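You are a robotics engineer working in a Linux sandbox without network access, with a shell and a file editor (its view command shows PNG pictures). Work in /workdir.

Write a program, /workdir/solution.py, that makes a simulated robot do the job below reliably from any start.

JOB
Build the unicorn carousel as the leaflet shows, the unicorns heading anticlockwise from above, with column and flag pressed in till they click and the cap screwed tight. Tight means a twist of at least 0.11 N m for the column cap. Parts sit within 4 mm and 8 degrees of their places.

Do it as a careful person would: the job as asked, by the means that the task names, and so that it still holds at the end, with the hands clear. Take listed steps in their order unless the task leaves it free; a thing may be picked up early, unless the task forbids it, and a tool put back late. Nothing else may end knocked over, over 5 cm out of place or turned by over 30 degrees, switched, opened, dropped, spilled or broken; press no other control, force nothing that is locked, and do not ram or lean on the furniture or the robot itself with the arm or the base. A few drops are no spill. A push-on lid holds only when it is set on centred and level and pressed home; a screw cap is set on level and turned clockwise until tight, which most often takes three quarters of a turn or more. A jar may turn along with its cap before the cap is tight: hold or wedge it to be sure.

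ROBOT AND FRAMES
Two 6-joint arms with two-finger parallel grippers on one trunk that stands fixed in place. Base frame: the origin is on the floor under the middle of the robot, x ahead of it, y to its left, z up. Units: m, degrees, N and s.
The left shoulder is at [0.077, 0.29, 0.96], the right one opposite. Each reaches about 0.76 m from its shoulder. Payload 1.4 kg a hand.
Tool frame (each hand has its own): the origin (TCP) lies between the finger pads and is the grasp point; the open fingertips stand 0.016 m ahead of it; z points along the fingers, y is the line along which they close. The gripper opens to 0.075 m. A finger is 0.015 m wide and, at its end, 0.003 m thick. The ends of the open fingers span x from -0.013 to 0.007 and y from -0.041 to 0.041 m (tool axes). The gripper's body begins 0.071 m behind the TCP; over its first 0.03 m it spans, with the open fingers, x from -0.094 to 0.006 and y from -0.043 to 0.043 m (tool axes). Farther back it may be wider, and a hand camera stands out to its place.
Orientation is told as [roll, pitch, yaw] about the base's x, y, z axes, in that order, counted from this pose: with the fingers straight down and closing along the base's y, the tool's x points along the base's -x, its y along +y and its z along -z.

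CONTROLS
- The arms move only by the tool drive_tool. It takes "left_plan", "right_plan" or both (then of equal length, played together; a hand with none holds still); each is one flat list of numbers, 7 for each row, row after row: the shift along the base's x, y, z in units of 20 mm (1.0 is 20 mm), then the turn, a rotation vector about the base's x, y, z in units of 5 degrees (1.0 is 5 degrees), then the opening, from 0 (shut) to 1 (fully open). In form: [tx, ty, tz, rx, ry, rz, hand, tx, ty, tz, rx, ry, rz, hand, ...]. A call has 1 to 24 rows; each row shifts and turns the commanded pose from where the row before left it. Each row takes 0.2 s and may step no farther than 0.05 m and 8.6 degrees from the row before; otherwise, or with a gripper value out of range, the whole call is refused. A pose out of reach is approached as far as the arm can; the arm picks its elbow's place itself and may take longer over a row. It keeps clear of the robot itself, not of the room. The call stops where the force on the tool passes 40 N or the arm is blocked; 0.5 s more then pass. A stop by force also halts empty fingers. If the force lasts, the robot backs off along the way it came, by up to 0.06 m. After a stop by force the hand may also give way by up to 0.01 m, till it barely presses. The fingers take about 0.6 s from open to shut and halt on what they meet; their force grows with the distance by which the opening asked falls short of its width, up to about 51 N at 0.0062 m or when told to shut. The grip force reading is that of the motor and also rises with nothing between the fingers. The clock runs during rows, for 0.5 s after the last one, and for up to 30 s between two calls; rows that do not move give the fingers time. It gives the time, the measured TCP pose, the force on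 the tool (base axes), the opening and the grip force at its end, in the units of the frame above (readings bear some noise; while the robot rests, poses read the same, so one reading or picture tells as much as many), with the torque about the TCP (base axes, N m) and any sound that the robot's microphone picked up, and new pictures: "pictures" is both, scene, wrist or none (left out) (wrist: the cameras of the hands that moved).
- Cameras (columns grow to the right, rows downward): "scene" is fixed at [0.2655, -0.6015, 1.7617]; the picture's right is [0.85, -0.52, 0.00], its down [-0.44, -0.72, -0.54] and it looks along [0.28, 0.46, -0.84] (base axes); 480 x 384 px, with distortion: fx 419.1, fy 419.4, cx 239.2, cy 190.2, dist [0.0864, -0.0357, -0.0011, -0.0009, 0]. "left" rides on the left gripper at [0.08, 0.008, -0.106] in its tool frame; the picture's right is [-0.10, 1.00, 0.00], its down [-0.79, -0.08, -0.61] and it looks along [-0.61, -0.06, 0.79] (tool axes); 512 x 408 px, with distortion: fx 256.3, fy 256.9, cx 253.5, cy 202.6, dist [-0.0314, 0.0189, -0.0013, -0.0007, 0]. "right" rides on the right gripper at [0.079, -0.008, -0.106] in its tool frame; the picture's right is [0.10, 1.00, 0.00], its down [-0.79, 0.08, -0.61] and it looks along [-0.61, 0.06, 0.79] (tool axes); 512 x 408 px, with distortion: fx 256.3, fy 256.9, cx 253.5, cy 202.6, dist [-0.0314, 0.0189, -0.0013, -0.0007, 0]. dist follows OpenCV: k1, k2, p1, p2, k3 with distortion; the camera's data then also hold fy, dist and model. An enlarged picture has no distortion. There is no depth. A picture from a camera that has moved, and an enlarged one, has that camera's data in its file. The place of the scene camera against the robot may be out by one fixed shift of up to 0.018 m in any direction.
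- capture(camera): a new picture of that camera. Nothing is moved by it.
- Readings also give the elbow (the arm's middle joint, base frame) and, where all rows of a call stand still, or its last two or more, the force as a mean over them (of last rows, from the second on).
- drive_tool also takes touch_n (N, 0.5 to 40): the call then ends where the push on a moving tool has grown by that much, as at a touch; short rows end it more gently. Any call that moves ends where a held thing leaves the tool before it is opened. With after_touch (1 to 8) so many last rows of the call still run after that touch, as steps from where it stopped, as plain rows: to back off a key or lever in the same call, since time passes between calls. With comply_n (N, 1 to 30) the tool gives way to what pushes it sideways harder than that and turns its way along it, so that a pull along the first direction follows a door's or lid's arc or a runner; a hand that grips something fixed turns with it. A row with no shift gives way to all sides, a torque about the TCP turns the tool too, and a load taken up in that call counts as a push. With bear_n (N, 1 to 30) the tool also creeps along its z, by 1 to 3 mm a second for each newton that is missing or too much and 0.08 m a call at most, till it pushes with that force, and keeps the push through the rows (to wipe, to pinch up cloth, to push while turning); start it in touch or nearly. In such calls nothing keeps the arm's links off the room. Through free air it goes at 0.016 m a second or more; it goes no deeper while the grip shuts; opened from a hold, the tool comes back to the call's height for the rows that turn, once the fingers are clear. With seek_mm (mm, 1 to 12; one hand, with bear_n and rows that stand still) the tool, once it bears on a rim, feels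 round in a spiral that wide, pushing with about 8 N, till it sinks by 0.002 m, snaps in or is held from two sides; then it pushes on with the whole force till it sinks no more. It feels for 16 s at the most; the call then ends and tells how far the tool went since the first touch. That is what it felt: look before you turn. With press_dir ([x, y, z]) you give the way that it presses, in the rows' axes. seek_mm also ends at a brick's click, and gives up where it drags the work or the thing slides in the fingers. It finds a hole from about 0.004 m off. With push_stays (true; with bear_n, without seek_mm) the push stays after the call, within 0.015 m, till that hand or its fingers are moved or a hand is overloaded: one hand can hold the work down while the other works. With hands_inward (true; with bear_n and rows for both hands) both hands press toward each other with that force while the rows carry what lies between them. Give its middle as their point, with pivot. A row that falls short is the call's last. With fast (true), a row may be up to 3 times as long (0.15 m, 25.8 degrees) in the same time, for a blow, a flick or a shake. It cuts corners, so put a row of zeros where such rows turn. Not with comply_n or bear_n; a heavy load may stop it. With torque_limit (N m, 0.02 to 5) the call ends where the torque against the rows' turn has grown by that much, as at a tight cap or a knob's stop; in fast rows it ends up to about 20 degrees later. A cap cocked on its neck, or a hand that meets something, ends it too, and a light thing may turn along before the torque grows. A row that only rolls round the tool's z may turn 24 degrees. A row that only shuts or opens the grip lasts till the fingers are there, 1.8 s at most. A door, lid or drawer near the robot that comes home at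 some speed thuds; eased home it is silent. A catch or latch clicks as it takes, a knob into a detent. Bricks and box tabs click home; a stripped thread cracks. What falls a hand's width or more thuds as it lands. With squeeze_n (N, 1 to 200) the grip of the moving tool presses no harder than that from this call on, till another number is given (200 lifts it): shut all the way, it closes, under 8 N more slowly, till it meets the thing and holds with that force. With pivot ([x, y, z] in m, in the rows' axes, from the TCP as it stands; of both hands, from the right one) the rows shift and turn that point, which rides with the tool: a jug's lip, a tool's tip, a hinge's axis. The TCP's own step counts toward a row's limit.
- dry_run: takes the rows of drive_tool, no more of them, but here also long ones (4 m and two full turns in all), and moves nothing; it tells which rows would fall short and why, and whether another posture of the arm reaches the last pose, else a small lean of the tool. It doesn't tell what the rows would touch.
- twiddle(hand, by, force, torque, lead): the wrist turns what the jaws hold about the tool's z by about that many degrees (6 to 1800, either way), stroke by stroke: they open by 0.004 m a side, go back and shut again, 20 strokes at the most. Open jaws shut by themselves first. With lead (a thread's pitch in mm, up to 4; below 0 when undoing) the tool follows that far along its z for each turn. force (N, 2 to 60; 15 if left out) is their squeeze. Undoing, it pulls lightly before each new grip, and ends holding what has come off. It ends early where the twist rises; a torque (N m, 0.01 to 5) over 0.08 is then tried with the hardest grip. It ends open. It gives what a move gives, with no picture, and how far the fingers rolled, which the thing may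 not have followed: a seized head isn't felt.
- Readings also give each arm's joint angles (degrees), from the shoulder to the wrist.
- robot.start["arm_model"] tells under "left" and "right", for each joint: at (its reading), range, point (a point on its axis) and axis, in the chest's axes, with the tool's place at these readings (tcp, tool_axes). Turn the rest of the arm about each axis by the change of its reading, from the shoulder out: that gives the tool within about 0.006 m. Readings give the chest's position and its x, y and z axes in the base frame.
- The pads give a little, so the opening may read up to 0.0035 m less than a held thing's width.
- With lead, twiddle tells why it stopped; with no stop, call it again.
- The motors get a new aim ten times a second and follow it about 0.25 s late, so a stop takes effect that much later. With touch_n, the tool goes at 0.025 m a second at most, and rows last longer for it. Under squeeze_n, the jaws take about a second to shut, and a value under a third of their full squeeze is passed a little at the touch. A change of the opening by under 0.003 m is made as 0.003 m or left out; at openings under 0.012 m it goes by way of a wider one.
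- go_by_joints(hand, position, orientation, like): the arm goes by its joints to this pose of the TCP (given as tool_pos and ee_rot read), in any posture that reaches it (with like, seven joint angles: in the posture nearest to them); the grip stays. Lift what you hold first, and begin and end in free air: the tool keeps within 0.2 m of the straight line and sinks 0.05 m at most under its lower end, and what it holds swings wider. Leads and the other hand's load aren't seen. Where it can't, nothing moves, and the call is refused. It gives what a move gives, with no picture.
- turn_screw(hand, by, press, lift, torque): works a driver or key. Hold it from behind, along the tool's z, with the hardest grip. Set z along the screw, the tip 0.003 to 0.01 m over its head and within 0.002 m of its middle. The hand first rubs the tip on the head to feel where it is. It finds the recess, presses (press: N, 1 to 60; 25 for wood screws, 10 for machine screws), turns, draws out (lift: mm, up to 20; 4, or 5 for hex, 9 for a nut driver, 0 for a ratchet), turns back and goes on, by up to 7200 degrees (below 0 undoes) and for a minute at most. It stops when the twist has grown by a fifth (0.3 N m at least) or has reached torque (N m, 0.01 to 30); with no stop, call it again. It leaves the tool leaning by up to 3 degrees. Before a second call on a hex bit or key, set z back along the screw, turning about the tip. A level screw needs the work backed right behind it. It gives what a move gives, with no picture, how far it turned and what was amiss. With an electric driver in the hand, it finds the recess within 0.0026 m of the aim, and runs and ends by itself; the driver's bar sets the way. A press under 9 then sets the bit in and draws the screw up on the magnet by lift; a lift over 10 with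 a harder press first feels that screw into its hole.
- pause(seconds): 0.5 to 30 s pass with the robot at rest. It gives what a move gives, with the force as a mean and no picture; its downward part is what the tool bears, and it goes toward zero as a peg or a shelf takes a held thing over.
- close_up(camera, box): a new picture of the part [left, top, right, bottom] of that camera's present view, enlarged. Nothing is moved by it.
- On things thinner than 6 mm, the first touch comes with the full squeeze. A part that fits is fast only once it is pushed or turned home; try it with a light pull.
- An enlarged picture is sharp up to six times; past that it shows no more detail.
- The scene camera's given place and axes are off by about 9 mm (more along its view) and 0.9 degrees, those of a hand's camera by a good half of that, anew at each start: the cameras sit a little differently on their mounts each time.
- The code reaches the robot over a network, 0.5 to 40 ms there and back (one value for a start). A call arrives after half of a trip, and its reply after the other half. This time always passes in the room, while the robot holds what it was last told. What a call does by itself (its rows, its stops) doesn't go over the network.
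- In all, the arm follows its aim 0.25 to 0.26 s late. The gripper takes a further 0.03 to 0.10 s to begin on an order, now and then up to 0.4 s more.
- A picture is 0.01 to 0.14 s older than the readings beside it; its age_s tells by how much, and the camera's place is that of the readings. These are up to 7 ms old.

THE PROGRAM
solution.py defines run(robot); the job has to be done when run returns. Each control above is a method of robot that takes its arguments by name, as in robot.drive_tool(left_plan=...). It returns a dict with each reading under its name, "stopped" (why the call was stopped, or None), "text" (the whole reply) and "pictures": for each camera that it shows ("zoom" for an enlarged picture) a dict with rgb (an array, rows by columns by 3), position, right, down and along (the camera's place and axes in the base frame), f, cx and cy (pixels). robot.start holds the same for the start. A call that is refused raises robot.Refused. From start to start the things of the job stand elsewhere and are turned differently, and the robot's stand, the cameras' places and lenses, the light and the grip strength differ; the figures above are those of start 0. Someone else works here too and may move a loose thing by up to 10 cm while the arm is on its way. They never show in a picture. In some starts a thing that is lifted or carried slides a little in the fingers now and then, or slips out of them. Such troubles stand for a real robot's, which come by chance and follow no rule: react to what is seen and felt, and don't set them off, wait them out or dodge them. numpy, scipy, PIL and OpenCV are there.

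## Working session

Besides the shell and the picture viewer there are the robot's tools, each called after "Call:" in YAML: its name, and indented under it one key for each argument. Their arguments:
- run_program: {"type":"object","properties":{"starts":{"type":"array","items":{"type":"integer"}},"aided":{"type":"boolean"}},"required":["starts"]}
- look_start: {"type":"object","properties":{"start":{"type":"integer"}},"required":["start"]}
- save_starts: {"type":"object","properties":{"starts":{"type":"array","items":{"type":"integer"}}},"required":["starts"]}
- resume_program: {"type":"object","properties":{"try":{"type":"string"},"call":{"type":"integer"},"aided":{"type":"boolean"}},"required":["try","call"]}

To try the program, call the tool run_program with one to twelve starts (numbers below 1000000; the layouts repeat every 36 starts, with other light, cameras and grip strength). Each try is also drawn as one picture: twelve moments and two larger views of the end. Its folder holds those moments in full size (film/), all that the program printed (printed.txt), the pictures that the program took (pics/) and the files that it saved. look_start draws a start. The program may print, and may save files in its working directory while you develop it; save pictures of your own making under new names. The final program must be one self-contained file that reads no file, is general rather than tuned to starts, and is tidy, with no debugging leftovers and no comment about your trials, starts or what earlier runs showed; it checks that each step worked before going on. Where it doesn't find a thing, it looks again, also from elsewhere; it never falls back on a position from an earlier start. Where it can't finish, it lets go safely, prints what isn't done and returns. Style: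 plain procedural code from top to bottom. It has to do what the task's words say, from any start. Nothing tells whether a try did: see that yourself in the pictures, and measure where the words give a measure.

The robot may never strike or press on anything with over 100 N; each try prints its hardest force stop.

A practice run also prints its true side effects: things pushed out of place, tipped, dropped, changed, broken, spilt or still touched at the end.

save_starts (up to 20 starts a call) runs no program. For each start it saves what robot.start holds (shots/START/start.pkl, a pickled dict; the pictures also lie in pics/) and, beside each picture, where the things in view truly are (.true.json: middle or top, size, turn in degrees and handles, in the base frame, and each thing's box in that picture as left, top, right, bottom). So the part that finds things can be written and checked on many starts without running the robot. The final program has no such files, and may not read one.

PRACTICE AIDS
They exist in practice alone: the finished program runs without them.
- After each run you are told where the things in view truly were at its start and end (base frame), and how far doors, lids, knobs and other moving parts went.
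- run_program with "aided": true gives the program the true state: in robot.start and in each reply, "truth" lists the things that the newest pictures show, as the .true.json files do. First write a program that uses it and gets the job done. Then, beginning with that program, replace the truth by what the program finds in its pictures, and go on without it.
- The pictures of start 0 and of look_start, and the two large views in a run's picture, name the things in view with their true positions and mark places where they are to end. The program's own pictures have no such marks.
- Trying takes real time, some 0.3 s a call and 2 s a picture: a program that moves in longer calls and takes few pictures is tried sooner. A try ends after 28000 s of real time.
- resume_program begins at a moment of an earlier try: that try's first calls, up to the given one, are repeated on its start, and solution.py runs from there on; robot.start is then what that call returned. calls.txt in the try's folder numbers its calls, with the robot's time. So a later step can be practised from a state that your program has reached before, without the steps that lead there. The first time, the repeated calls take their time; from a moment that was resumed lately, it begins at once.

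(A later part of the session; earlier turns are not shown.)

```bash
cd /workdir; cat src/70_search.py src/85_turning.py src/90_steps.py dev/t_x.py dev/debug.py
```

```text
# ------------------------------------------------------------------------------- finding things

# Ranges of hue and saturation and the least brightness, with the table's grey as 1.
COLOURS = {"purple": (250, 295, 0.33, 1, 0.45), "teal": (140, 185, 0.18, 1, 0.6),
           "blue": (200, 235, 0.4, 1, 0.4), "red": (345, 9, 0.35, 1, 0.5),
           "orange": (9, 29, 0.64, 1, 0.5), "gold": (30, 55, 0.64, 1, 0.4),
           "wood": (22, 50, 0.3, 0.68, 0.7), "pink": (310, 350, 0.25, 0.8, 0.6),
           "white": (0, 359.99, 0, 0.27, 1.25)}


def coloured(picture, colour):
    if "hsv" not in picture:
        picture["hsv"] = cv2.split(cv2.cvtColor(picture["smooth"] / picture["arm"]["grey"],
                                                cv2.COLOR_RGB2HSV))
    hue, saturation, value = picture["hsv"]
    first, last, dull, vivid, dark = COLOURS[colour]
    return (((hue - first) % 360 <= (last - first) % 360) & (saturation >= dull)
            & (saturation <= vivid) & (value > dark))


def uncovered(picture, things, boards):
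    """A mask of the picture that is 0 where the hands or these things are."""
    mask = np.ones(picture["rgb"].shape[:2], np.uint8)
    hands = moved_balls(inv(picture["pose"]), picture["hands"])
    for (x, y, z, radius) in hands[hands[:, 2] > 0.02]:
        spot = np.array([x, y]) / z * picture["f"] + picture["centre"]
        cv2.circle(mask, np.int32(spot).tolist(), int(1.1 * radius / z * picture["f"]), 0, -1)
    for thing in things:
        for solid in thing["shape"]["solids"][thing["kind"].endswith("board") and not boards:]:
            points = carry(thing["pose"], corners_of(solid))
            if carry(inv(picture["pose"]), points)[:, 2].max() > 0.02:
                hull = cv2.convexHull(np.int32(pixels(picture, points).clip(-9000, 9000)))
                cv2.fillConvexPoly(mask, hull, 0)
    return cv2.erode(mask, np.ones((5, 5)))


def evidence(pictures, thing, decoys=()):
    """For each picture and colour of the thing: 1 where it shows, -1 where not, 0 if in doubt."""
    known = [one for one in all_but(thing) if one["sure"]] + list(decoys)
    maps = []
    for picture in pictures:
        free = uncovered(picture, known, thing["kind"] == "board")
        blur = max(1, MM * picture["scale"])
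        maps.append([])
        for colour, _ in thing["shape"]["paint"]:
            value = np.maximum(2.0 * coloured(picture, colour), coloured(picture, "white")) - 1
            value = cv2.dilate(np.float32(value), np.ones((2 * round(blur) + 1,) * 2)) * free
            maps[-1].append(np.pad(cv2.GaussianBlur(value, (0, 0), 1.3 * blur), 1))
    return maps


def support(pictures, maps, shape, poses):
    """For each pose and picture, how well the colours agree, from -1 to 1."""
    def values(picture, image, points):
        return sample(image, pixels(picture, carry(poses, points)) + 1)

    scores = []
    for picture, images in zip(pictures, maps):
        means = [values(picture, image, points).mean(1)
                 for image, (_, points) in zip(images, shape["paint"])]
        scores.append(0.5 * means[0] + 0.5 * np.mean(means, axis=0))
        if "surround" in shape:
            scores[-1] -= values(picture, images[0], shape["surround"] * MM).clip(0).mean(1)
    return np.array(scores).T


def resting(shape, rest, rows):
    """Poses on the table. Rows are x, y, lift, yaw and two tilts."""
    x, y, lift, yaw, roll, pitch = rows.T
    poses = (shift(x, y) @ turn(X, roll) @ turn(Y, pitch) @ turn(Z, yaw) @ turn(X, rest * DEG)
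             @ shift(*-shape["paint"][0][1].mean(0)))
    poses[:, 2, 3] += TABLE + abs(lift) - carry(poses, shape["corners"])[..., 2].min(1)
    return poses


def search(thing, pictures, maps):
    """The poses, one for each way of lying, that fit the colours best; the best comes first."""
    shape, found = thing["shape"], []
    height = TABLE + min(shape["middle"][2], 0.02)
    seeds = np.vstack([on_level(picture, np.argwhere(images[0] > 0.2)[:, ::-1] - 1, height)
                       for picture, images in zip(pictures, maps)])
    seeds = seeds[(abs(seeds[:, :2] - [0.55, 0]) < [0.42, 0.7]).all(1)]
    if not len(seeds):
        return []
    _, first = np.unique(np.round(seeds / (shape["radius"] / 8)), axis=0, return_index=True)
    free = np.array([1, 1, 0, 1, 0, 0] if shape.get("level") else [1] * 6)
    spread = np.r_[[0.3 * shape["radius"]] * 2, 4 * MM, 0.7, [min(0.12, 0.004 / shape["radius"])] * 2]
    for rest in shape["rests"]:
        rows = RANDOM.normal(0, spread * [1, 1, 1, 10, 0.5, 0.5], (3000, 6)) * free
        rows[:, :2] += seeds[RANDOM.choice(first, 3000), :2]
        for step in 0.72 ** np.arange(9):
            poses = resting(shape, rest, rows)
            scores = support(pictures, maps, shape, poses).clip(-0.4).sum(1)
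            scores -= 0.05 * norm(rows[:, [2, 4, 5]] / [0.01, 0.2, 0.2], axis=1) ** 2
            best = np.argsort(-scores)[:int(60 * step) + 5]
            steps = RANDOM.normal(0, step * spread, (400, 6)) * RANDOM.integers(0, 2, (400, 6))
            rows = np.r_[rows[best], rows[RANDOM.choice(best, 400)] + steps * free]
        found.append((scores[best[0]], poses[best[0]]))
    thing["scores"] = sorted([score for score, _ in found])[::-1]  #D
    return [pose for _, pose in sorted(found, key=lambda pair: -pair[0])]


def variants(thing, pose):
    """The pose turned in the ways that the thing's colours cannot tell apart."""
    centre = shift(*carry(pose, thing["shape"]["paint"][0][1].mean(0)))
    return [centre @ turn(Z, yaw * DEG) @ inv(centre) @ pose
            for yaw in thing["shape"].get("yaws", [0])]


def refine(thing, pictures, guesses, doubt=4 * MM, spread=(15, 10)):
    """Fit the outline from each guess and keep the best; gives the share of it that fits."""
    if thing["shape"].get("level"):
        spread = (20, 20, 1), (0.3, 0.3, 10)
    cameras, best = [picture["pose"] for picture in pictures], (-1, thing["pose"])
    for guess in guesses:
        thing["pose"] = guess
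        fit(pictures, [([thing], doubt)],
            [near(thing, *spread)] + [near(picture, 0.8, 0.15) for picture in pictures])
        best = max(best, (share_of([thing]), thing["pose"]), key=lambda pair: pair[0])
        for picture, camera in zip(pictures, cameras):
            picture["pose"] = camera
    thing["pose"] = best[1]
    return best[0]


def ground_under(points):
    """The height of the table or the board below each point."""
    on_board = [(abs(carry(inv(board["pose"]), points)[..., :2]) < [0.139, 0.134]).all(-1)
                for board in things_of("pole board", "unicorn board")]
    return TABLE + BOARD * MM * np.any(on_board, axis=0)


def lay_down(thing, pictures):
    """Move a loose thing along the line of sight till it rests on the table or on a board."""
    corners = carry(thing["pose"], thing["shape"]["corners"])
    gap = (corners[:, 2] - ground_under(corners)).min()
    flat = abs(wrapped(lean(thing["pose"]), 90 * DEG)) < 3 * DEG or thing["kind"] == "flag"
    if -5 * MM < gap < (4 * MM if flat else 0):
        sight = sum(unit(picture["pose"][:3, 3] - middle_of(thing)) for picture in pictures)
        step = sight / max(sight[2], 0.5 * norm(sight))
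        thing["pose"] = shift(-gap * step[0], -gap * step[1], -gap) @ thing["pose"]
    say("gap", mm(gap))  #D


def recognise(thing, pictures):
    """Find a thing's exact pose in close pictures; tells whether it is there."""
    maps, before = evidence(pictures, thing), thing["pose"]
    share = refine(thing, pictures, [before]) if thing["sure"] else 0
    for _ in range(2):
        if share < 0.72:
            guesses = [variant for pose in search(thing, pictures, maps)
                       for variant in variants(thing, pose)]
            share = refine(thing, pictures, guesses + [thing["pose"]])
    colours = support(pictures, maps, thing["shape"], thing["pose"][None]).mean()
    say("recognise", thing["kind"], f"share {share:.2f} colours {colours:.2f}", mm(middle_of(thing)), f"lean {lean(thing['pose']) / DEG:.1f} moved {norm(difference(thing['pose'], before)[:3]) / MM:.1f}")  #D
    thing["sure"] = share > 0.5 and colours > 0.1
    if thing["sure"]:
        lay_down(thing, pictures)
    else:
        thing["pose"] = before
    return thing["sure"]


def nearer_arm(point):
    return min(WORLD["arms"], key=lambda arm: norm(arm["stand"][:3, 3] - point))


def inspect(thing, arm=None, margin=0.015):
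    """Look at a thing from two sides; tells whether it is there."""
    centre, radius = middle_of(thing), thing["shape"]["radius"]
    arm = arm or nearer_arm(centre)
    park(other(arm))
    _DBG["tag"] = (thing["kind"], _DBG["calls"], thing["pose"].copy())  #D
    corners = thing["shape"]["corners"]
    points = centre + 0.8 * (carry(thing["pose"], RANDOM.choice(corners, 24)) - centre)
    postures = viewpoints(arm, centre, radius + margin, (0.17 + radius, 0.36 + radius), (25, 85))
    pictures = [snap(arm, centre, radius + margin)
                for _ in tour(arm, postures, points, all_but(thing), 2, 0.3 + radius)]
    return recognise(thing, pictures)


def survey(arms, xs, ys, count):
    """Pictures of a part of the table; each arm takes those of its own side."""
    pictures = []
    _DBG["tag"] = None  #D
    for arm in arms:
        park(other(arm))
        points = lattice(xs, ys, [TABLE + 0.01])
        points = points[(points[:, 1] * arm["sign"] > -0.1) | (len(arms) == 1)]
        postures = viewpoints(arm, points, 0.1, (0.3, 0.5), (35, 90))
        pictures += [snap(arm) for _ in tour(arm, postures, points, WORLD["things"], count, 0.42)]
    return pictures


def survey_table():
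    return survey(WORLD["arms"], np.arange(0.2, 0.86, 0.06), np.arange(-0.66, 0.67, 0.06), 7)


def spot(thing, pictures):
    """Look closely at the likeliest places of a thing in these pictures, till it is found."""
    decoys = []
    for _ in range(3):
        for pose in search(thing, pictures, evidence(pictures, thing, decoys))[:1]:
            thing.update(pose=pose, sure=False)
            if inspect(thing):
                return True
            decoys.append(dict(thing))
    return False


def locate(thing, arm=None):
    """Make sure of where a loose thing is: where it was, else near by, else anywhere."""
    if inspect(thing, arm):
        return
    centre, offsets = middle_of(thing), np.arange(-0.15, 0.16, 0.05)
    if not (spot(thing, survey([nearer_arm(centre)], centre[0] + offsets, centre[1] + offsets, 3))
            or spot(thing, survey_table())):
        raise Trouble(f"the {thing['kind']} is not to be found")


def best_pictures(pictures, thing, count=5):
    return sorted(pictures, key=lambda picture: -len(drawn(picture, thing)[0]))[:count]


def find_large(kind, pictures):
    """Something large enough to be fitted in the survey's own pictures."""
    thing = new_thing(kind, np.eye(4))
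    maps = evidence(pictures, thing)
    for needed in (0.7, 0.65, 0.6, 0.55, 0.5):
        for pose in search(thing, pictures, maps):
            thing["pose"] = pose
            share = refine(thing, best_pictures(pictures, thing), variants(thing, pose), 0.012)
            say(kind, f"{share:.2f}", mm(middle_of(thing)))  #D
            if share > needed:
                thing["sure"] = True
                return
    raise Trouble(f"the {kind} is not to be found")


def find_small(kind, pictures):
    thing = new_thing(kind, np.eye(4))
    for _ in range(2):
        if spot(thing, pictures):
            return
        pictures += survey_table()
    raise Trouble(f"the {kind} is not to be found")


def stock_boards(pictures):
    """Tell the two boards apart and put in the poles and unicorns that stand on them."""
    shape = SHAPES["unicorn board"]
    maps = evidence(pictures, {"kind": "unicorn board", "shape": shape})
    stable = max(things_of("board"), key=lambda board: support(
        pictures, maps, shape, board["pose"] @ turn(Z, np.arange(4) * 90 * DEG)).sum(1).max())
    for board in things_of("board"):
        board["kind"] = "unicorn board" if board is stable else "pole board"
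        board["shape"] = SHAPES[board["kind"]]
        options = board["pose"] @ turn(Z, np.arange(4) * 90 * DEG)
        if board is stable:
            options = [options[support(pictures, maps, shape, options).sum(1).argmax()]]
        share = refine(board, best_pictures(pictures, board), options, 0.006)
        say(board["kind"], f"{share:.2f}", dg(bearing(board["pose"][:3, 0])))  #D
    rack, stable = things_of("pole board")[0]["pose"], things_of("unicorn board")[0]["pose"]
    poses = np.array([stable @ shift(x * MM, y * MM, BOARD * MM) @ turn(Z, np.pi)
                      for x, y in UNICORN_PEGS])
    probe = {"kind": "purple unicorn", "shape": SHAPES["purple unicorn"]}
    purple = support(pictures, evidence(pictures, probe), probe["shape"], poses).sum(1)
    say("purple", purple)  #D
    for pose, score in zip(poses, purple):
        kind = "purple unicorn" if score > np.median(purple) else "white unicorn"
        new_thing(kind, pose)["sure"] = True
    for x, y in RACK_HOLES:
        new_thing("pole", rack @ shift(x * MM, y * MM, BOARD * MM))["sure"] = True


def find_base():
    """Find the base by its colour and calibrate the arms on it."""
    for arm in WORLD["arms"]:
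        park(arm)
    base = new_thing("base", np.eye(4))
    points = lattice(np.arange(0.3, 0.7, 0.06), np.arange(-0.18, 0.2, 0.06), [TABLE])
    for arm in WORLD["arms"] * 2:
        park(other(arm))
        postures = viewpoints(arm, points.mean(0), 0.13, (0.36, 0.5), (50, 90))
        pictures = [snap(arm) for _ in tour(arm, postures, points, WORLD["things"], 2, 0.42)]
        for pose in search(base, pictures, evidence(pictures, base)):
            base["pose"] = pose
            things_of("walls")[0]["pose"] = shift(*pose[:2, 3], TABLE)
            if calibrate(base):
                base["sure"] = True
                return
    raise Trouble("the base is not to be found")


def take_stock():
    """Find everything on the table, keeping high above it until it is known."""
    new_thing("stand", np.eye(4))
    new_thing("walls", shift(0.45, 0.1, TABLE))
    unknown = new_thing("unknown", np.eye(4))
    find_base()
    pictures = survey_table()
    WORLD["tiles"] = pictures  #D
    find_large("leaflet", pictures)
    for kind in ("deck", "canopy", "column"):
        find_small(kind, pictures)
    find_large("board", pictures)
    find_large("board", pictures)
    stock_boards(pictures)
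    for kind in ["disc", "cap", "crown", "flag"] + ["long straw", "short straw"] * 2:
        find_small(kind, pictures)
    WORLD["things"] = all_but(unknown)
# ------------------------------------------------------------------------ turning about the axis

STEP = 5 * DEG


def arcs(arm, point, opening, obstacles, wanted):
    """The best run of tool poses, STEP apart and anticlockwise, that grip an upright axis at a
    point with the fingertips; gives its cost, too."""
    headings = bearing(point - arm["root"][:3, 3]) + np.arange(-30, 31) * STEP
    best = (np.inf, None)
    for tilt in np.arange(0, 71, 10) * DEG:
        hand = hand_pose(headings, np.full(len(headings), tilt))
        corner = carry(hand[0], np.array([4, 0, -3]) * MM)[2] + 0 * tilt
        tools = shift(*point) @ shift(z=-min(corner, -3 * MM) - 3 * MM) @ hand @ shift(-3 * MM, 0, -10 * MM)
        joints = solve_joints(arm["root"], tools)
        costs = awkwardness(joints)
        good = np.isfinite(costs)
        costs[good] += crowding(arm, joints[good], opening, obstacles)
        for length in range(3, min(int(abs(wanted) / STEP) + 2, 37)):
            runs = np.lib.stride_tricks.sliding_window_view(costs, length + 1).max(1)
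            cost = runs.min() + 0.6 * np.ceil(abs(wanted) / STEP / length - 0.01)
            if cost < best[0]:
                best = (cost, tools[runs.argmin():][:length + 1])
    return best


def stroke(arm, tools):
    """Turn what stands between the jaws along a run of tool poses; gives by how much."""
    set_jaws(arm, 0)
    start = tool_now(arm)
    follow(arm, solve_joints(arm["root"], tools[1:]), 0.011, learn=False)
    angle = difference(tool_now(arm), start)[5]
    say("stroke", arm["side"], dg(angle), mm(arm["width"]), md(difference(tool_now(arm), tools[-1])))  #D
    return angle


def spin_deck(angle):
    """Turn the deck, with all that is on it, by the column's neck."""
    column = things_of("column")[0]
    neck, opening = carry(column["pose"], 146 * MM * UP), 0.042
    arm, (_, tools) = min([(arm, arcs(arm, neck, opening, WORLD["things"], angle)) for arm in WORLD["arms"]],
                          key=lambda pair: pair[1][0])
    if tools is None:
        raise Trouble("the deck cannot be turned")
    tools = tools[::int(np.sign(angle))]
    park(other(arm))
    set_jaws(arm, opening, squeeze_n=8)
    travel(arm, solve_joints(arm["root"], way_out(arm, tools[0], opening, WORLD["things"])))
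    glide(arm, tools[0])
    while True:
        run = tools[:round(abs(angle) / STEP) + 1]
        settle(arm, run[0], np.zeros(3), ROUGH, 2)
        turned = stroke(arm, run)
        spin_model(turned)
        angle -= turned
        set_jaws(arm, opening)
        if abs(angle) < 2 * STEP:
            break
        follow(arm, solve_joints(arm["root"], run[::-1][1:]), 0.02)
    glide(arm, way_out(arm, tool_now(arm), opening, WORLD["things"]))
# ------------------------------------------------------------------------------------ the steps

def job_for(kind, carrier, hole=(0, 0), yaw=0.0):
    return {"kind": kind, "carrier": carrier,
            "seat": shift(*np.r_[hole, FITS[kind][0]] * MM) @ turn(Z, yaw)}


def offer(kind):
    """A loose part of this kind and, for each arm, grasps of it with their costs.

    Grasps that it takes a stopover to get are among them, at a price.
    """
    loose = [thing for thing in things_of(kind) if not thing["placed"]]
    thing = min(loose, key=lambda thing: thing.get("failures", 0) + norm(middle_of(thing) - middle_of(carousel()[0])))
    holds, costs = [rows[:400] for rows in fitting_grasps(kind)]
    takes = [ways_to_take(arm, thing) for arm in WORLD["arms"]]
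    return thing, [(arm, np.r_[own, holds], np.r_[own_costs, costs + 6])
                   for arm, (own, _, own_costs) in zip(WORLD["arms"], takes)]


def choose(jobs):
    """The job that is best done next, the part for it and the spin that the deck is to get first."""
    offers = {kind: offer(kind) for kind in {job["kind"] for job in jobs}}
    on_deck = jobs[0]["kind"] == "pole" or jobs[0]["carrier"]["kind"] == "pole"
    best = (np.inf, 0, jobs[0])
    for spin in sorted(np.arange(-170, 181, 17.0) * DEG, key=abs) if on_deck else ():
        price = 1.5 * (spin != 0) + abs(spin) / (150 * DEG)
        if price + 1 > best[0]:
            break
        spin_model(spin)
        for job in jobs:
            thing, ways = offers[job["kind"]]
            for arm, holds, costs in ways:
                for *_, cost in ways_to_put(arm, job["kind"], holds, costs, goal_for(job), all_but(thing), 1):
                    best = min(best, (cost + price, spin, job), key=lambda option: option[0])
        spin_model(-spin)
    say("choose", best[2]["kind"], f"{best[0]:.1f}", dg(best[1]))  #D
    return best[2], offers[best[2]["kind"]][0], best[1]
def desc(pl):
    if pl is None: return None
    a=pl['arm'];h=pl['hold'];z=h[:3,2];x=h[:3,0]
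    return f"{a['side'][0]} c{pl['cost']:.2f} al {np.arctan2(-x[2],-z[2])/DEG:.0f} z {h[2,3]/MM:.0f} op {pl['opening']/MM:.0f}"
def put(job,th):
    kind=job['kind'];say('PUT',kind,f"real {_tm.time()-_DBG['t0']:.0f}")
    arm=fetch(th,goal_for(job));drop=bring(arm,job);say(arm['side'],dg(posture(arm)),'drop',drop,desc(dict(arm=arm,hold=inv(arm['grip']),cost=0,opening=0)))
    P=lambda:carry(th['pose'],FITS[kind][3]*MM*UP)
    look(arm,P(),th,(3,3),21)
    engage(arm,job)
    for f in (1,2,3):
        lower(arm,job,FITS[kind][0]+drop/MM,f*(drop==0));look(arm,P(),th,(1,2));say('height',height_of(job,th)-FITS[kind][0]-drop/MM)
        if height_of(job,th)<FITS[kind][0]+drop/MM+2.5: break
    lower(arm,job,height_of(job,th),0)
    let_go(arm,th)
    th['pose']=target_for(job,th,FITS[kind][0])
    look(arm,middle_of(th),th,(2,2));say('SEAT',md(difference(th['pose'],job['carrier']['pose']@job['seat'])))
    attach(th,job)
def step(jobs,name):
    while jobs:
        job,th,spin=choose(jobs)
        if spin: spin_deck(spin)
        put(job,th);jobs=[j for j in jobs if j is not job]
    save_world('w_'+name);keep('lags',_DBG['lags'])
def run(robot):
    load_world('/workdir/runs/023_start5/w_column.pkl',robot);_DBG['draw']=1
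    base=things_of('base')[0];deck=things_of('deck')[0];things_of('column')[0]['seat'][2,3]=.018;ride()
    try:
        step([job_for('pole',deck,h,90*DEG*(k+1)) for k,h in enumerate(HOLES)],'poles')
        P=sorted(things_of('pole'),key=lambda p:bearing(p['seat'][:3,3]))
        step([job_for(['short straw','long straw'][k%2],p) for k,p in enumerate(P)],'straws')
    except Trouble as e: print('TROUBLE',e)
import pickle as _pk, time as _tm, os as _os
np.set_printoptions(precision=2,suppress=True,linewidth=170)
_DBG={'calls':0,'pics':[],'t0':_tm.time()}
def say(*a):
    with open('log.txt','a') as f: print(f"[{_DBG['calls']}|{WORLD.get('reply',{}).get('clock',0):.0f}]",*a,file=f)
def trace(arm,plan,reply):
    _DBG['calls']+=1
    if [l for l in reply['text'].splitlines() if not l.startswith(('left_','right_','chest','clock','stops so')) and 'allow a turn' not in l]: say('EVENT',arm['side'],[l for l in reply['text'].splitlines() if not l.startswith(('left_','right_','chest','clock','stops so')) and 'allow a turn' not in l])
def mm(v): return np.round(np.asarray(v)*1e3,1)
def dg(v): return np.round(np.asarray(v)/DEG,2)
def md(v): return f'{mm(v[:3])}{dg(v[3:])}'
def keep(name,obj): _pk.dump(obj,open(name+'.pkl','wb'))
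def load(path): return _pk.load(open(path,'rb'))
def slim(p): return {**{k:p[k] for k in ('rgb','f','centre','hands')},'pose':p['pose'].copy(),'side':p['arm']['side'] if 'arm' in p else p['side'],'n':p.get('n',-1),'scale':p.get('scale',p['f']/.4)}
def fat(p):
    p=dict(p);p['smooth']=cv2.GaussianBlur(p['rgb'].astype(np.float32),(0,0),.8);p['pose']=p['pose'].copy();p.setdefault('scale',p['f']/.4)
    for a in WORLD['arms']:
        if a['side']==p['side']: p['arm']=a
    return p
def snapped(p,told):
    _DBG['calls']+=1;p['n']=_DBG['calls'];a=p['arm']
    p['drift']=difference(standing(told['position'],told['along'],told['right']),tool_pose(a['stand'],a['read'])@a['given mount'])
    if _DBG.get('keep'): _DBG['pics'].append(dict(slim(p),tag=_DBG.get('tag')))
def overlay(p,things,z=1.5,text=''):
    im=cv2.resize(p['rgb'],None,fx=z,fy=z,interpolation=cv2.INTER_CUBIC)
    for k,t in enumerate(things):
        for x in drawn(p,t)[1]: cv2.circle(im,tuple(np.round(((x+.5)*z-.5)*16).astype(int).tolist()),13,[(255,255,0),(0,255,0),(0,255,255),(255,0,0)][k%4],-1,cv2.LINE_AA,4)
    im=np.ascontiguousarray(im[::-1,::-1]);cv2.putText(im,text,(4,16),0,.5,(255,255,0),1,cv2.LINE_AA)
    return im
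def fitted(pictures,ts,cues):
    _DBG['cues']=cues
    if _DBG.get('draw'):
        _os.makedirs('fit',exist_ok=True)
        for i,p in enumerate(pictures):
            cv2.imwrite(f"fit/{p.get('n',0):04d}.jpg",overlay(p,ts,1,f"{p.get('n')} "+' '.join(f"{t['kind'][:3]}{t['match'][i]*100:.0f}" for t in ts))[:,:,::-1])
def grid(ims,cols=3,scale=1,out='/tmp/a.png'):
    ims=[cv2.resize(np.ascontiguousarray(i),None,fx=scale,fy=scale,interpolation=cv2.INTER_CUBIC if scale>1 else cv2.INTER_AREA) for i in ims]
    h=max(i.shape[0] for i in ims);w=max(i.shape[1] for i in ims);M=np.zeros(((len(ims)+cols-1)//cols*h,cols*w,3),np.uint8)
    for k,i in enumerate(ims): M[k//cols*h:k//cols*h+i.shape[0],k%cols*w:k%cols*w+i.shape[1]]=i
    cv2.imwrite(out,M[:,:,::-1])
def begin(robot):
    WORLD['robot']=robot;WORLD['arms']=[new_arm('left',1,robot.start),new_arm('right',-1,robot.start)];take_readings(robot.start)
def save_world(name):
    keep(name,dict(arms=WORLD['arms'],things=WORLD['things'],extra={k:v for k,v in WORLD.items() if k not in ('robot','arms','things','reply','tiles','calibration')}));say('saved',name)
def load_world(path,robot=None):
    D=load(path);WORLD.update(D['extra']);WORLD['arms']=D['arms'];WORLD['things']=D['things']
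    if things_of('room'):
        things_of('room')[0]['kind']='stand';new_thing('walls',shift(*things_of('base')[0]['pose'][:2,3],TABLE))
    for t in D['things']: t['shape']=SHAPES[t['kind']]
    if robot: WORLD['robot']=robot;take_readings(robot.start)
```

```bash
cd /workdir; cat lg; cat py; cat dev/fits.py; grep -n "PUT" runs/030_start5/log.txt; awk 'NR>=0' runs/030_start5/log.txt | sed -n '/PUT pole/,$p' | cut -c1-170 | head -120
```

```text
#!/bin/bash
# print the log of the last run (or of runs matching $1), optionally filtered by grep -v $2
cd /workdir; d=$(ls -d runs/${1}* | tail -1); grep -v "${2:-^$}" $d/log.txt | cut -c1-${3:-200}
#!/bin/bash
rm -f /tmp/a.png; cd /workdir/dev; PYTHONPATH=/workdir/dev:$PYTHONPATH exec python3 "$@"
import sys,glob,cv2,numpy as np,os
from lib import grid
# usage: fits.py cols scale run:n,n,... (n = call number; takes the last fit picture at or before n; n* takes the last two)
ims=[]
for a in sys.argv[3:]:
    r,ns=a.split(':');d=glob.glob(f'/workdir/runs/{r}*')[0];F=sorted(glob.glob(d+'/fit/*.jpg'));N=[int(os.path.basename(f)[:4]) for f in F]
    for n in ns.split(','):
        k=max(i for i,x in enumerate(N) if x<=int(n.rstrip('*')))
        ims+=[cv2.imread(f)[:,:,::-1] for f in F[k-n.count('*'):k+1]]
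grid(ims,int(sys.argv[1]),float(sys.argv[2]))
2:[0|597] PUT pole real 2
35:[34|653] PUT pole real 38
79:[80|724] PUT pole real 92
122:[139|835] PUT pole real 160
179:[204|937] PUT short straw real 238
231:[251|1016] PUT long straw real 307
263:[285|1086] PUT long straw real 361
298:[330|1187] PUT short straw real 440
[0|597] PUT pole real 2
[5|613] gap 1.1
[5|613] take pole right share 0.90 [ 2.1 -0.6  1.8][ 3.35  1.06 -0.  ]
[7|617]   at [-1.4 -1.4 -1.3][-0.17  0.25  0.01]
[9|621]   settled [-1.5 -0.8 -1.7][-0.06  0.38  0.21]
[10|624]   width 5.3 18.8 [-1.7 -0.9 -1.9][-0.08  0.47  0.2 ]
[11|626]   lifted [0.2 0.5 0.8][ 0.18 -0.29  0.22] [ 0.09 -0.92 -0.96  1.02  0.35  0.1 ] [ 1.   -1.   -3.7   0.07 -0.1  -0.03]
[13|633] watch seen 1.00 1.00 across 0.97 [-42.2 240.7 126. ]
[13|633] right [ 47.16  24.92 126.02 -23.82  37.25  25.3 ] drop 0.0 r c0.00 al 63 z 55 op 0
[15|633] look pole [0.92 0.92] [51 37] [-0.3  1.  -0.5][ 0.93 -2.52 -0.  ]
[15|633]   anchors 0.92 0.85 [264 444] base [-8.9 -3.5 -0.4][-0.14 -0.04 -0.  ] cam [ 0.8 -0.2 -1.5][0.07 0.18 0.08]
[15|633] aim 0 [ -7.7  -4.6 -10.2][-0.81  2.26  0.02]
[18|639]   settled [ 0.2 -0.  -0.3][ 0.12 -0.57 -0.83]
[20|639] look pole [0.87 0.94] [52 35] [-0.1 -0.1 -0.2][-0.07  0.01  0.  ]
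[20|639]   anchors 0.89 0.85 [298 446] base [-0.3 -0.1 -0.9][-0.14 -0.07  0.  ] cam [ 0.6 -0.4 -1.6][0.11 0.28 0.09]
[20|639] aim 1 [ 0.  -0.2 -0.5][ 0.21 -0.49  0.01]
[21|642] plunge -1.3 [-0.06  0.58 -0.05 -0.01 -0.    0.  ] [-3.3  -1.6   2.6  -0.04 -0.03  0.  ]
[23|642] look pole [0.93 0.97] [43 30] [-0.2 -0.1 -0.5][-0.02 -0.08  0.  ]
[23|642]   anchors 0.91 0.86 [306 439] base [-0.4 -0.4 -1.3][-0.11 -0.18  0.  ] cam [ 0.5 -0.4 -2. ][0.08 0.36 0.06]
[23|642] engage [-0.42 -0.16 -1.34]
[24|644] plunge -5.0 [-0.18  0.57 -0.04 -0.21 -0.19 -0.02] [-1.   -0.8   1.9  -0.07 -0.02 -0.02]
[26|644] look pole [1.   0.97] [38 30] [-0.1 -0.  -0.1][-0.03  0.08 -0.  ]
[26|644]   anchors 0.92 0.89 [318 431] base [-0.3 -0.2 -1.2][-0.15 -0.17  0.  ] cam [ 0.7 -0.3 -2.2][0.   0.43 0.02]
[26|644] engage [ 0.02  0.35 -5.23]
[27|647] lower 1 -0.8 [ 0.8  0.4 -0.8][-0.06  0.05  0.36] [ 0.2  -0.7   3.6   0.02  0.08  0.04]
[29|647] look pole [0.91 0.9 ] [32 31] [-0.1  0.  -0.1][-0.01  0.06 -0.  ]
[29|647]   anchors 0.89 0.89 [343 437] base [ 0.2  0.7 -0.6][-0.19 -0.21  0.  ] cam [ 0.6  0.  -1.9][0.   0.38 0.06]
[29|647] height -0.7417704762244766
[30|650] lower 0 0.5 [0.9 1.2 0.5][0.09 0.22 0.13] [1.7  1.1  0.7  0.02 0.1  0.06]
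[34|653] look pole [0.98 1.  ] [102  40] [ 0.6  0.8 -0.2][-0.25  0.77 -0.  ]
[34|653]   anchors 0.84 0.88 [431 388] base [-0.   0.3 -0.7][-0.11  0.07 -0.  ] cam [ 0.4  0.2 -2.1][0.08 0.21 0.02]
[34|653] SEAT [ 0.4  0.3 -0.7][  0.05   0.17 107.42]
[34|653] choose pole 0.2 0.0
[34|653] PUT pole real 38
[38|664] gap -0.2
[38|664] take pole right share 0.89 [ 0.3 -1.5  0.6][ 4.02  0.15 -0.  ]
[40|668]   at [-2.9 -0.1 -1.3][-0.33  0.54  0.07]
[42|673]   settled [-1.2  0.  -0.8][-0.46  0.28  0.44]
[43|675]   width 5.3 17.9 [-1.2  0.1 -0.8][-0.43  0.29  0.46]
[44|678]   lifted [-0.9 -0.3 -1. ][-0.13  0.09 -0.23] [-0.34 -0.97 -1.02  0.36 -0.1   0.38] [-1.1  -0.4  -3.6  -0.01 -0.04  0.03]
[47|688] watch seen 1.00 0.97 across 0.96 [-211.9  159.8  125.4]
[47|688] right [ 22.27  28.4  106.64   1.31 -18.88 -17.4 ] drop 0.0 r c0.00 al 47 z 66 op 0
[49|688] look pole [0.96 0.89] [50 53] [-0.7  0.1  1.1][ 0.52  0.25 -0.  ]
[49|688]   anchors 0.82 0.91 [386 552] base [-0.4  0.   0.3][ 0.07  0.13 -0.  ] cam [-0.4  1.6 -0.3][ 0.    0.02 -0.02]
[49|688] aim 0 [ -2.6   0.2 -12.5][-0.25 -0.31  0.  ]
[55|701]   settled [-0.5 -0.2  0.8][-0.07 -0.33  0.62]
[57|701] look pole [0.96 0.88] [50 52] [ 0.2  0.2 -0.4][ 0.03 -0.03 -0.  ]
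[57|701]   anchors 0.88 0.91 [394 588] base [ 0.5  0.1 -0.1][0.05 0.21 0.  ] cam [ 0.1  1.8 -0.7][0.02 0.08 0.03]
[57|701] aim 1 [-0.1 -0.3  0.8][-0.13 -0.26  0.  ]
[58|704] plunge 0.3 [0.   0.15 0.   0.02 0.   0.42] [ 0.   -0.9   2.4  -0.07  0.07  0.03]
[60|704] look pole [0.95 0.87] [44 46] [ 0.   0.  -0.2][ 0.   -0.05 -0.  ]
[60|704]   anchors 0.88 0.92 [395 586] base [0.  0.  0.4][ 0.03  0.24 -0.  ] cam [ 0.1  1.7 -0.3][0.06 0.06 0.02]
[60|704] engage [ 0.55  0.47 -0.27]
[61|707] plunge -2.0 [ 0.    0.24 -0.04 -0.02  0.    0.03] [-3.   -1.1   3.1  -0.06  0.04  0.02]
[63|707] look pole [0.95 0.89] [44 45] [ 0.  -0.1 -0. ][-0.02 -0.02 -0.  ]
[63|707]   anchors 0.88 0.90 [396 583] base [-0.5 -0.3 -0.2][0.03 0.23 0.  ] cam [-0.1  1.6 -0.3][0.01 0.19 0.03]
[63|707] engage [ 0.54  0.47 -1.37]
[66|709] look pole [0.94 0.9 ] [50 51] [0.  0.  0.3][-0.03 -0.01 -0.  ]
[66|709]   anchors 0.86 0.92 [391 594] base [ 0.3  0.4 -0.6][ 0.01  0.24 -0.  ] cam [-0.1  1.9 -1.1][0.07 0.07 0.02]
[66|709] aim 0 [ 1.3 -0.  -2. ][-0.04 -0.96  0.  ]
[67|712]   settled [-0.2 -0.2 -1. ][ 0.07 -0.7  -0.21]
[69|712] look pole [1.   0.88] [50 52] [0.2 0.1 0.2][ 0.07  0.   -0.  ]
[69|712]   anchors 0.88 0.92 [395 589] base [-0.5 -0.2 -0.3][ 0.03  0.25 -0.  ] cam [-0.2  1.8 -0.6][ 0.04  0.14 -0.02]
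[69|712] aim 1 [-0.6 -0.4 -0.7][-0.01 -0.68  0.  ]
[70|715] plunge -3.1 [ 0.    0.7   0.    0.09  0.   -0.09] [-1.5  -0.5   2.1   0.04  0.01 -0.02]
[72|715] look pole [0.95 0.86] [42 44] [-0.   0.  -0.3][ 0.03 -0.05 -0.  ]
[72|715]   anchors 0.88 0.90 [405 583] base [-0.1 -0.4 -0.3][ 0.02  0.24 -0.  ] cam [-0.4  1.7 -0.7][0.03 0.18 0.05]
[72|715] engage [ 0.08  0.22 -3.29]
[73|718] lower 1 -0.4 [ 1.  -0.7 -0.4][ 0.06 -0.03 -0.17] [-0.1   0.8   4.2   0.    0.11  0.05]
[75|718] look pole [0.97 0.91] [36 33] [ 0.   0.1 -0. ][ 0.05  0.04 -0.  ]
[75|718]   anchors 0.91 0.90 [413 585] base [ 0.5 -0.4 -0.1][0.14 0.23 0.  ] cam [ 0.2  1.5 -0.9][-0.06  0.14  0.03]
[75|718] height -0.3480916936716678
[76|720] lower 0 0.3 [0.8 0.6 0.3][-0.05 -0.21  0.07] [-1.1  -0.2   0.   -0.06  0.03 -0.06]
[80|724] look pole [0.94 0.96] [112 100] [0.5 0.4 0.2][ 2.72 -1.32 -0.03]
[80|724]   anchors 0.91 0.91 [440 471] base [ 0.1 -0.1 -0.4][-0.    0.03  0.  ] cam [ 0.4  1.3 -0.8][ 0.05  0.1  -0.05]
[80|724] SEAT [0.2 0.3 0.1][ 1.71 -2.94 80.41]
[80|724] choose pole 0.3 0.0
[80|724] PUT pole real 92
[84|736] gap 0.3
[84|736] take pole right share 0.89 [ 1.  -1.9  0.9][ 3.88 -1.02 -0.  ]
[86|740]   at [ 1.1 -2.3  1.1][-0.07 -0.28 -0.14]
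[87|742]   settled [ 0.8 -1.   0.6][-0.01 -0.12  0.04]
[88|744]   width 5.0 18.2 [ 0.8 -0.8  0.5][ 0.04 -0.1   0.09]
[89|747]   lifted [-0.5 -0.4 -0.1][0.04 0.14 0.09] [ 0.22 -0.82 -0.96  0.6   0.39  0.35] [-0.4  -0.8  -3.6   0.01 -0.08 -0.03]
[92|758] watch seen 1.00 1.00 across 1.00 [ 27.5 268.6 155.9]
[92|758] right [48.92 37.69 99.45 -2.77 37.99 31.51] drop 0.0 r c0.00 al 58 z 55 op 0
[94|758] look pole [0.92 0.94] [53 35] [-2.2  0.3 -1.3][ 0.08 -1.6   0.  ]
[94|758]   anchors 0.80 0.92 [442 380] base [-0.2  0.4 -0.4][-0.27 -0.   -0.  ] cam [ 0.9 -0.1 -1.8][0.06 0.29 0.01]
[94|758] aim 0 [ 2.5  1.1 -8.2][0.15 1.41 0.02]
[97|765]   settled [ 0.2 -0.5 -1.3][-0.52  0.19  0.8 ]
[99|765] look pole [0.89 0.92] [57 37] [-0.2  0.1 -0. ][ 0.39 -0.09  0.  ]
[99|765]   anchors 0.73 0.93 [401 350] base [ 0.3 -0.2 -0.8][-0.21 -0.02 -0.  ] cam [ 1.1  0.4 -0.7][ 0.23  0.25 -0.06]
[99|765] aim 1 [ 0.8 -0.9 -1.5][-0.85  0.25  0.  ]
[104|776]   settled [ 0.2 -0.1 -2. ][-0.78  0.44  0.29]
[106|776] look pole [0.89 0.92] [57 36] [-0.1 -0.   0.2][-0.03  0.13  0.  ]
[106|776]   anchors 0.72 0.92 [403 349] base [-0.2 -0.2 -1. ][-0.22 -0.02 -0.  ] cam [ 0.7  0.2 -1.4][ 0.17  0.26 -0.03]
[106|776] aim 2 [ 0.2 -0.3 -2.4][-0.79  0.35  0.  ]
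[111|788]   settled [ 0.2  0.2 -1.8][-0.56  0.3  -0.1 ]
[113|788] look pole [0.88 0.84] [59 37] [-0.  0.  0.][ 0.02 -0.11 -0.  ]
[113|788]   anchors 0.72 0.94 [400 349] base [-0.1 -0.2 -0.8][-0.22 -0.03 -0.  ] cam [ 0.5 -0.1 -0.9][ 0.19  0.23 -0.02]
[113|788] aim 3 [ 0.2  0.  -1.6][-0.58  0.41  0.01]
[114|791] plunge -0.8 [ 0.    0.58 -0.07  0.04 -0.    0.31] [-1.1  -2.3   3.4  -0.08  0.07  0.02]
[116|791] look pole [0.88 0.94] [60 36] [0.2 0.1 0.2][ 0.06 -0.21 -0.  ]
[116|791]   anchors 0.75 0.92 [447 345] base [ 0.2 -0.  -0.9][-0.22 -0.01  0.  ] cam [ 0.7 -0.2 -1.1][0.19 0.28 0.03]
[116|791] engage [-0.63  0.59 -0.36]
[117|793] plunge -4.4 [ 0.    0.49  0.   -0.13 -0.    0.07] [-0.3   0.    2.2  -0.04  0.01  0.02]
[119|793]   spin found 1.5 [122. 119. 105.  97.]
[119|793] look pole [0.93 0.93] [46 27] [0.  0.1 0.5][ 0.11 -0.06 -0.  ]
[119|793]   anchors 0.77 0.92 [442 344] base [-0.1 -0.2 -1. ][-0.24  0.02 -0.  ] cam [ 0.8 -0.2 -1.3][0.14 0.27 0.01]
[119|793] engage [-0.44  0.3  -3.82]
[120|796] lower 1 0.3 [0.7 0.2 0.3][ 0.11  0.   -0.13] [-4.6  -5.    1.9   0.06  0.03  0.05]
[122|796] look pole [0.83 0.95] [47 22] [-0.1  0.3  0. ][ 0.32  0.47 -0.  ]
[122|796]   anchors 0.75 0.91 [446 324] base [ 0.4 -0.2 -0.8][-0.49 -0.05 -0.  ] cam [ 0.7 -0.7 -1.6][0.14 0.35 0.12]
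[122|796] height 1.20232756160821
[123|799] lower 0 1.0 [0.7 1.7 1. ][ 0.29 -0.23 -0.14] [-3.6  -5.9   0.6   0.12 -0.03  0.06]
[127|803] look pole [0.97 0.98] [103  81] [1.1 1.4 0.4][ 1.32  0.4  -0.  ]
[127|803]   anchors 0.87 0.91 [414 385] base [-0.3  1.2 -1. ][-0.12  0.   -0.  ] cam [ 0.9 -0.8 -2.2][ 0.13  0.37 -0.05]
[127|803] SEAT [ 0.3  0.  -0.4][  -0.09    0.05 -147.05]
[127|803] choose pole 2.2 -34.0
[137|831] stroke right -35.21 25.7 [ 0.3 -0.1 -0. ][-0.07 -0.15  0.03]
```

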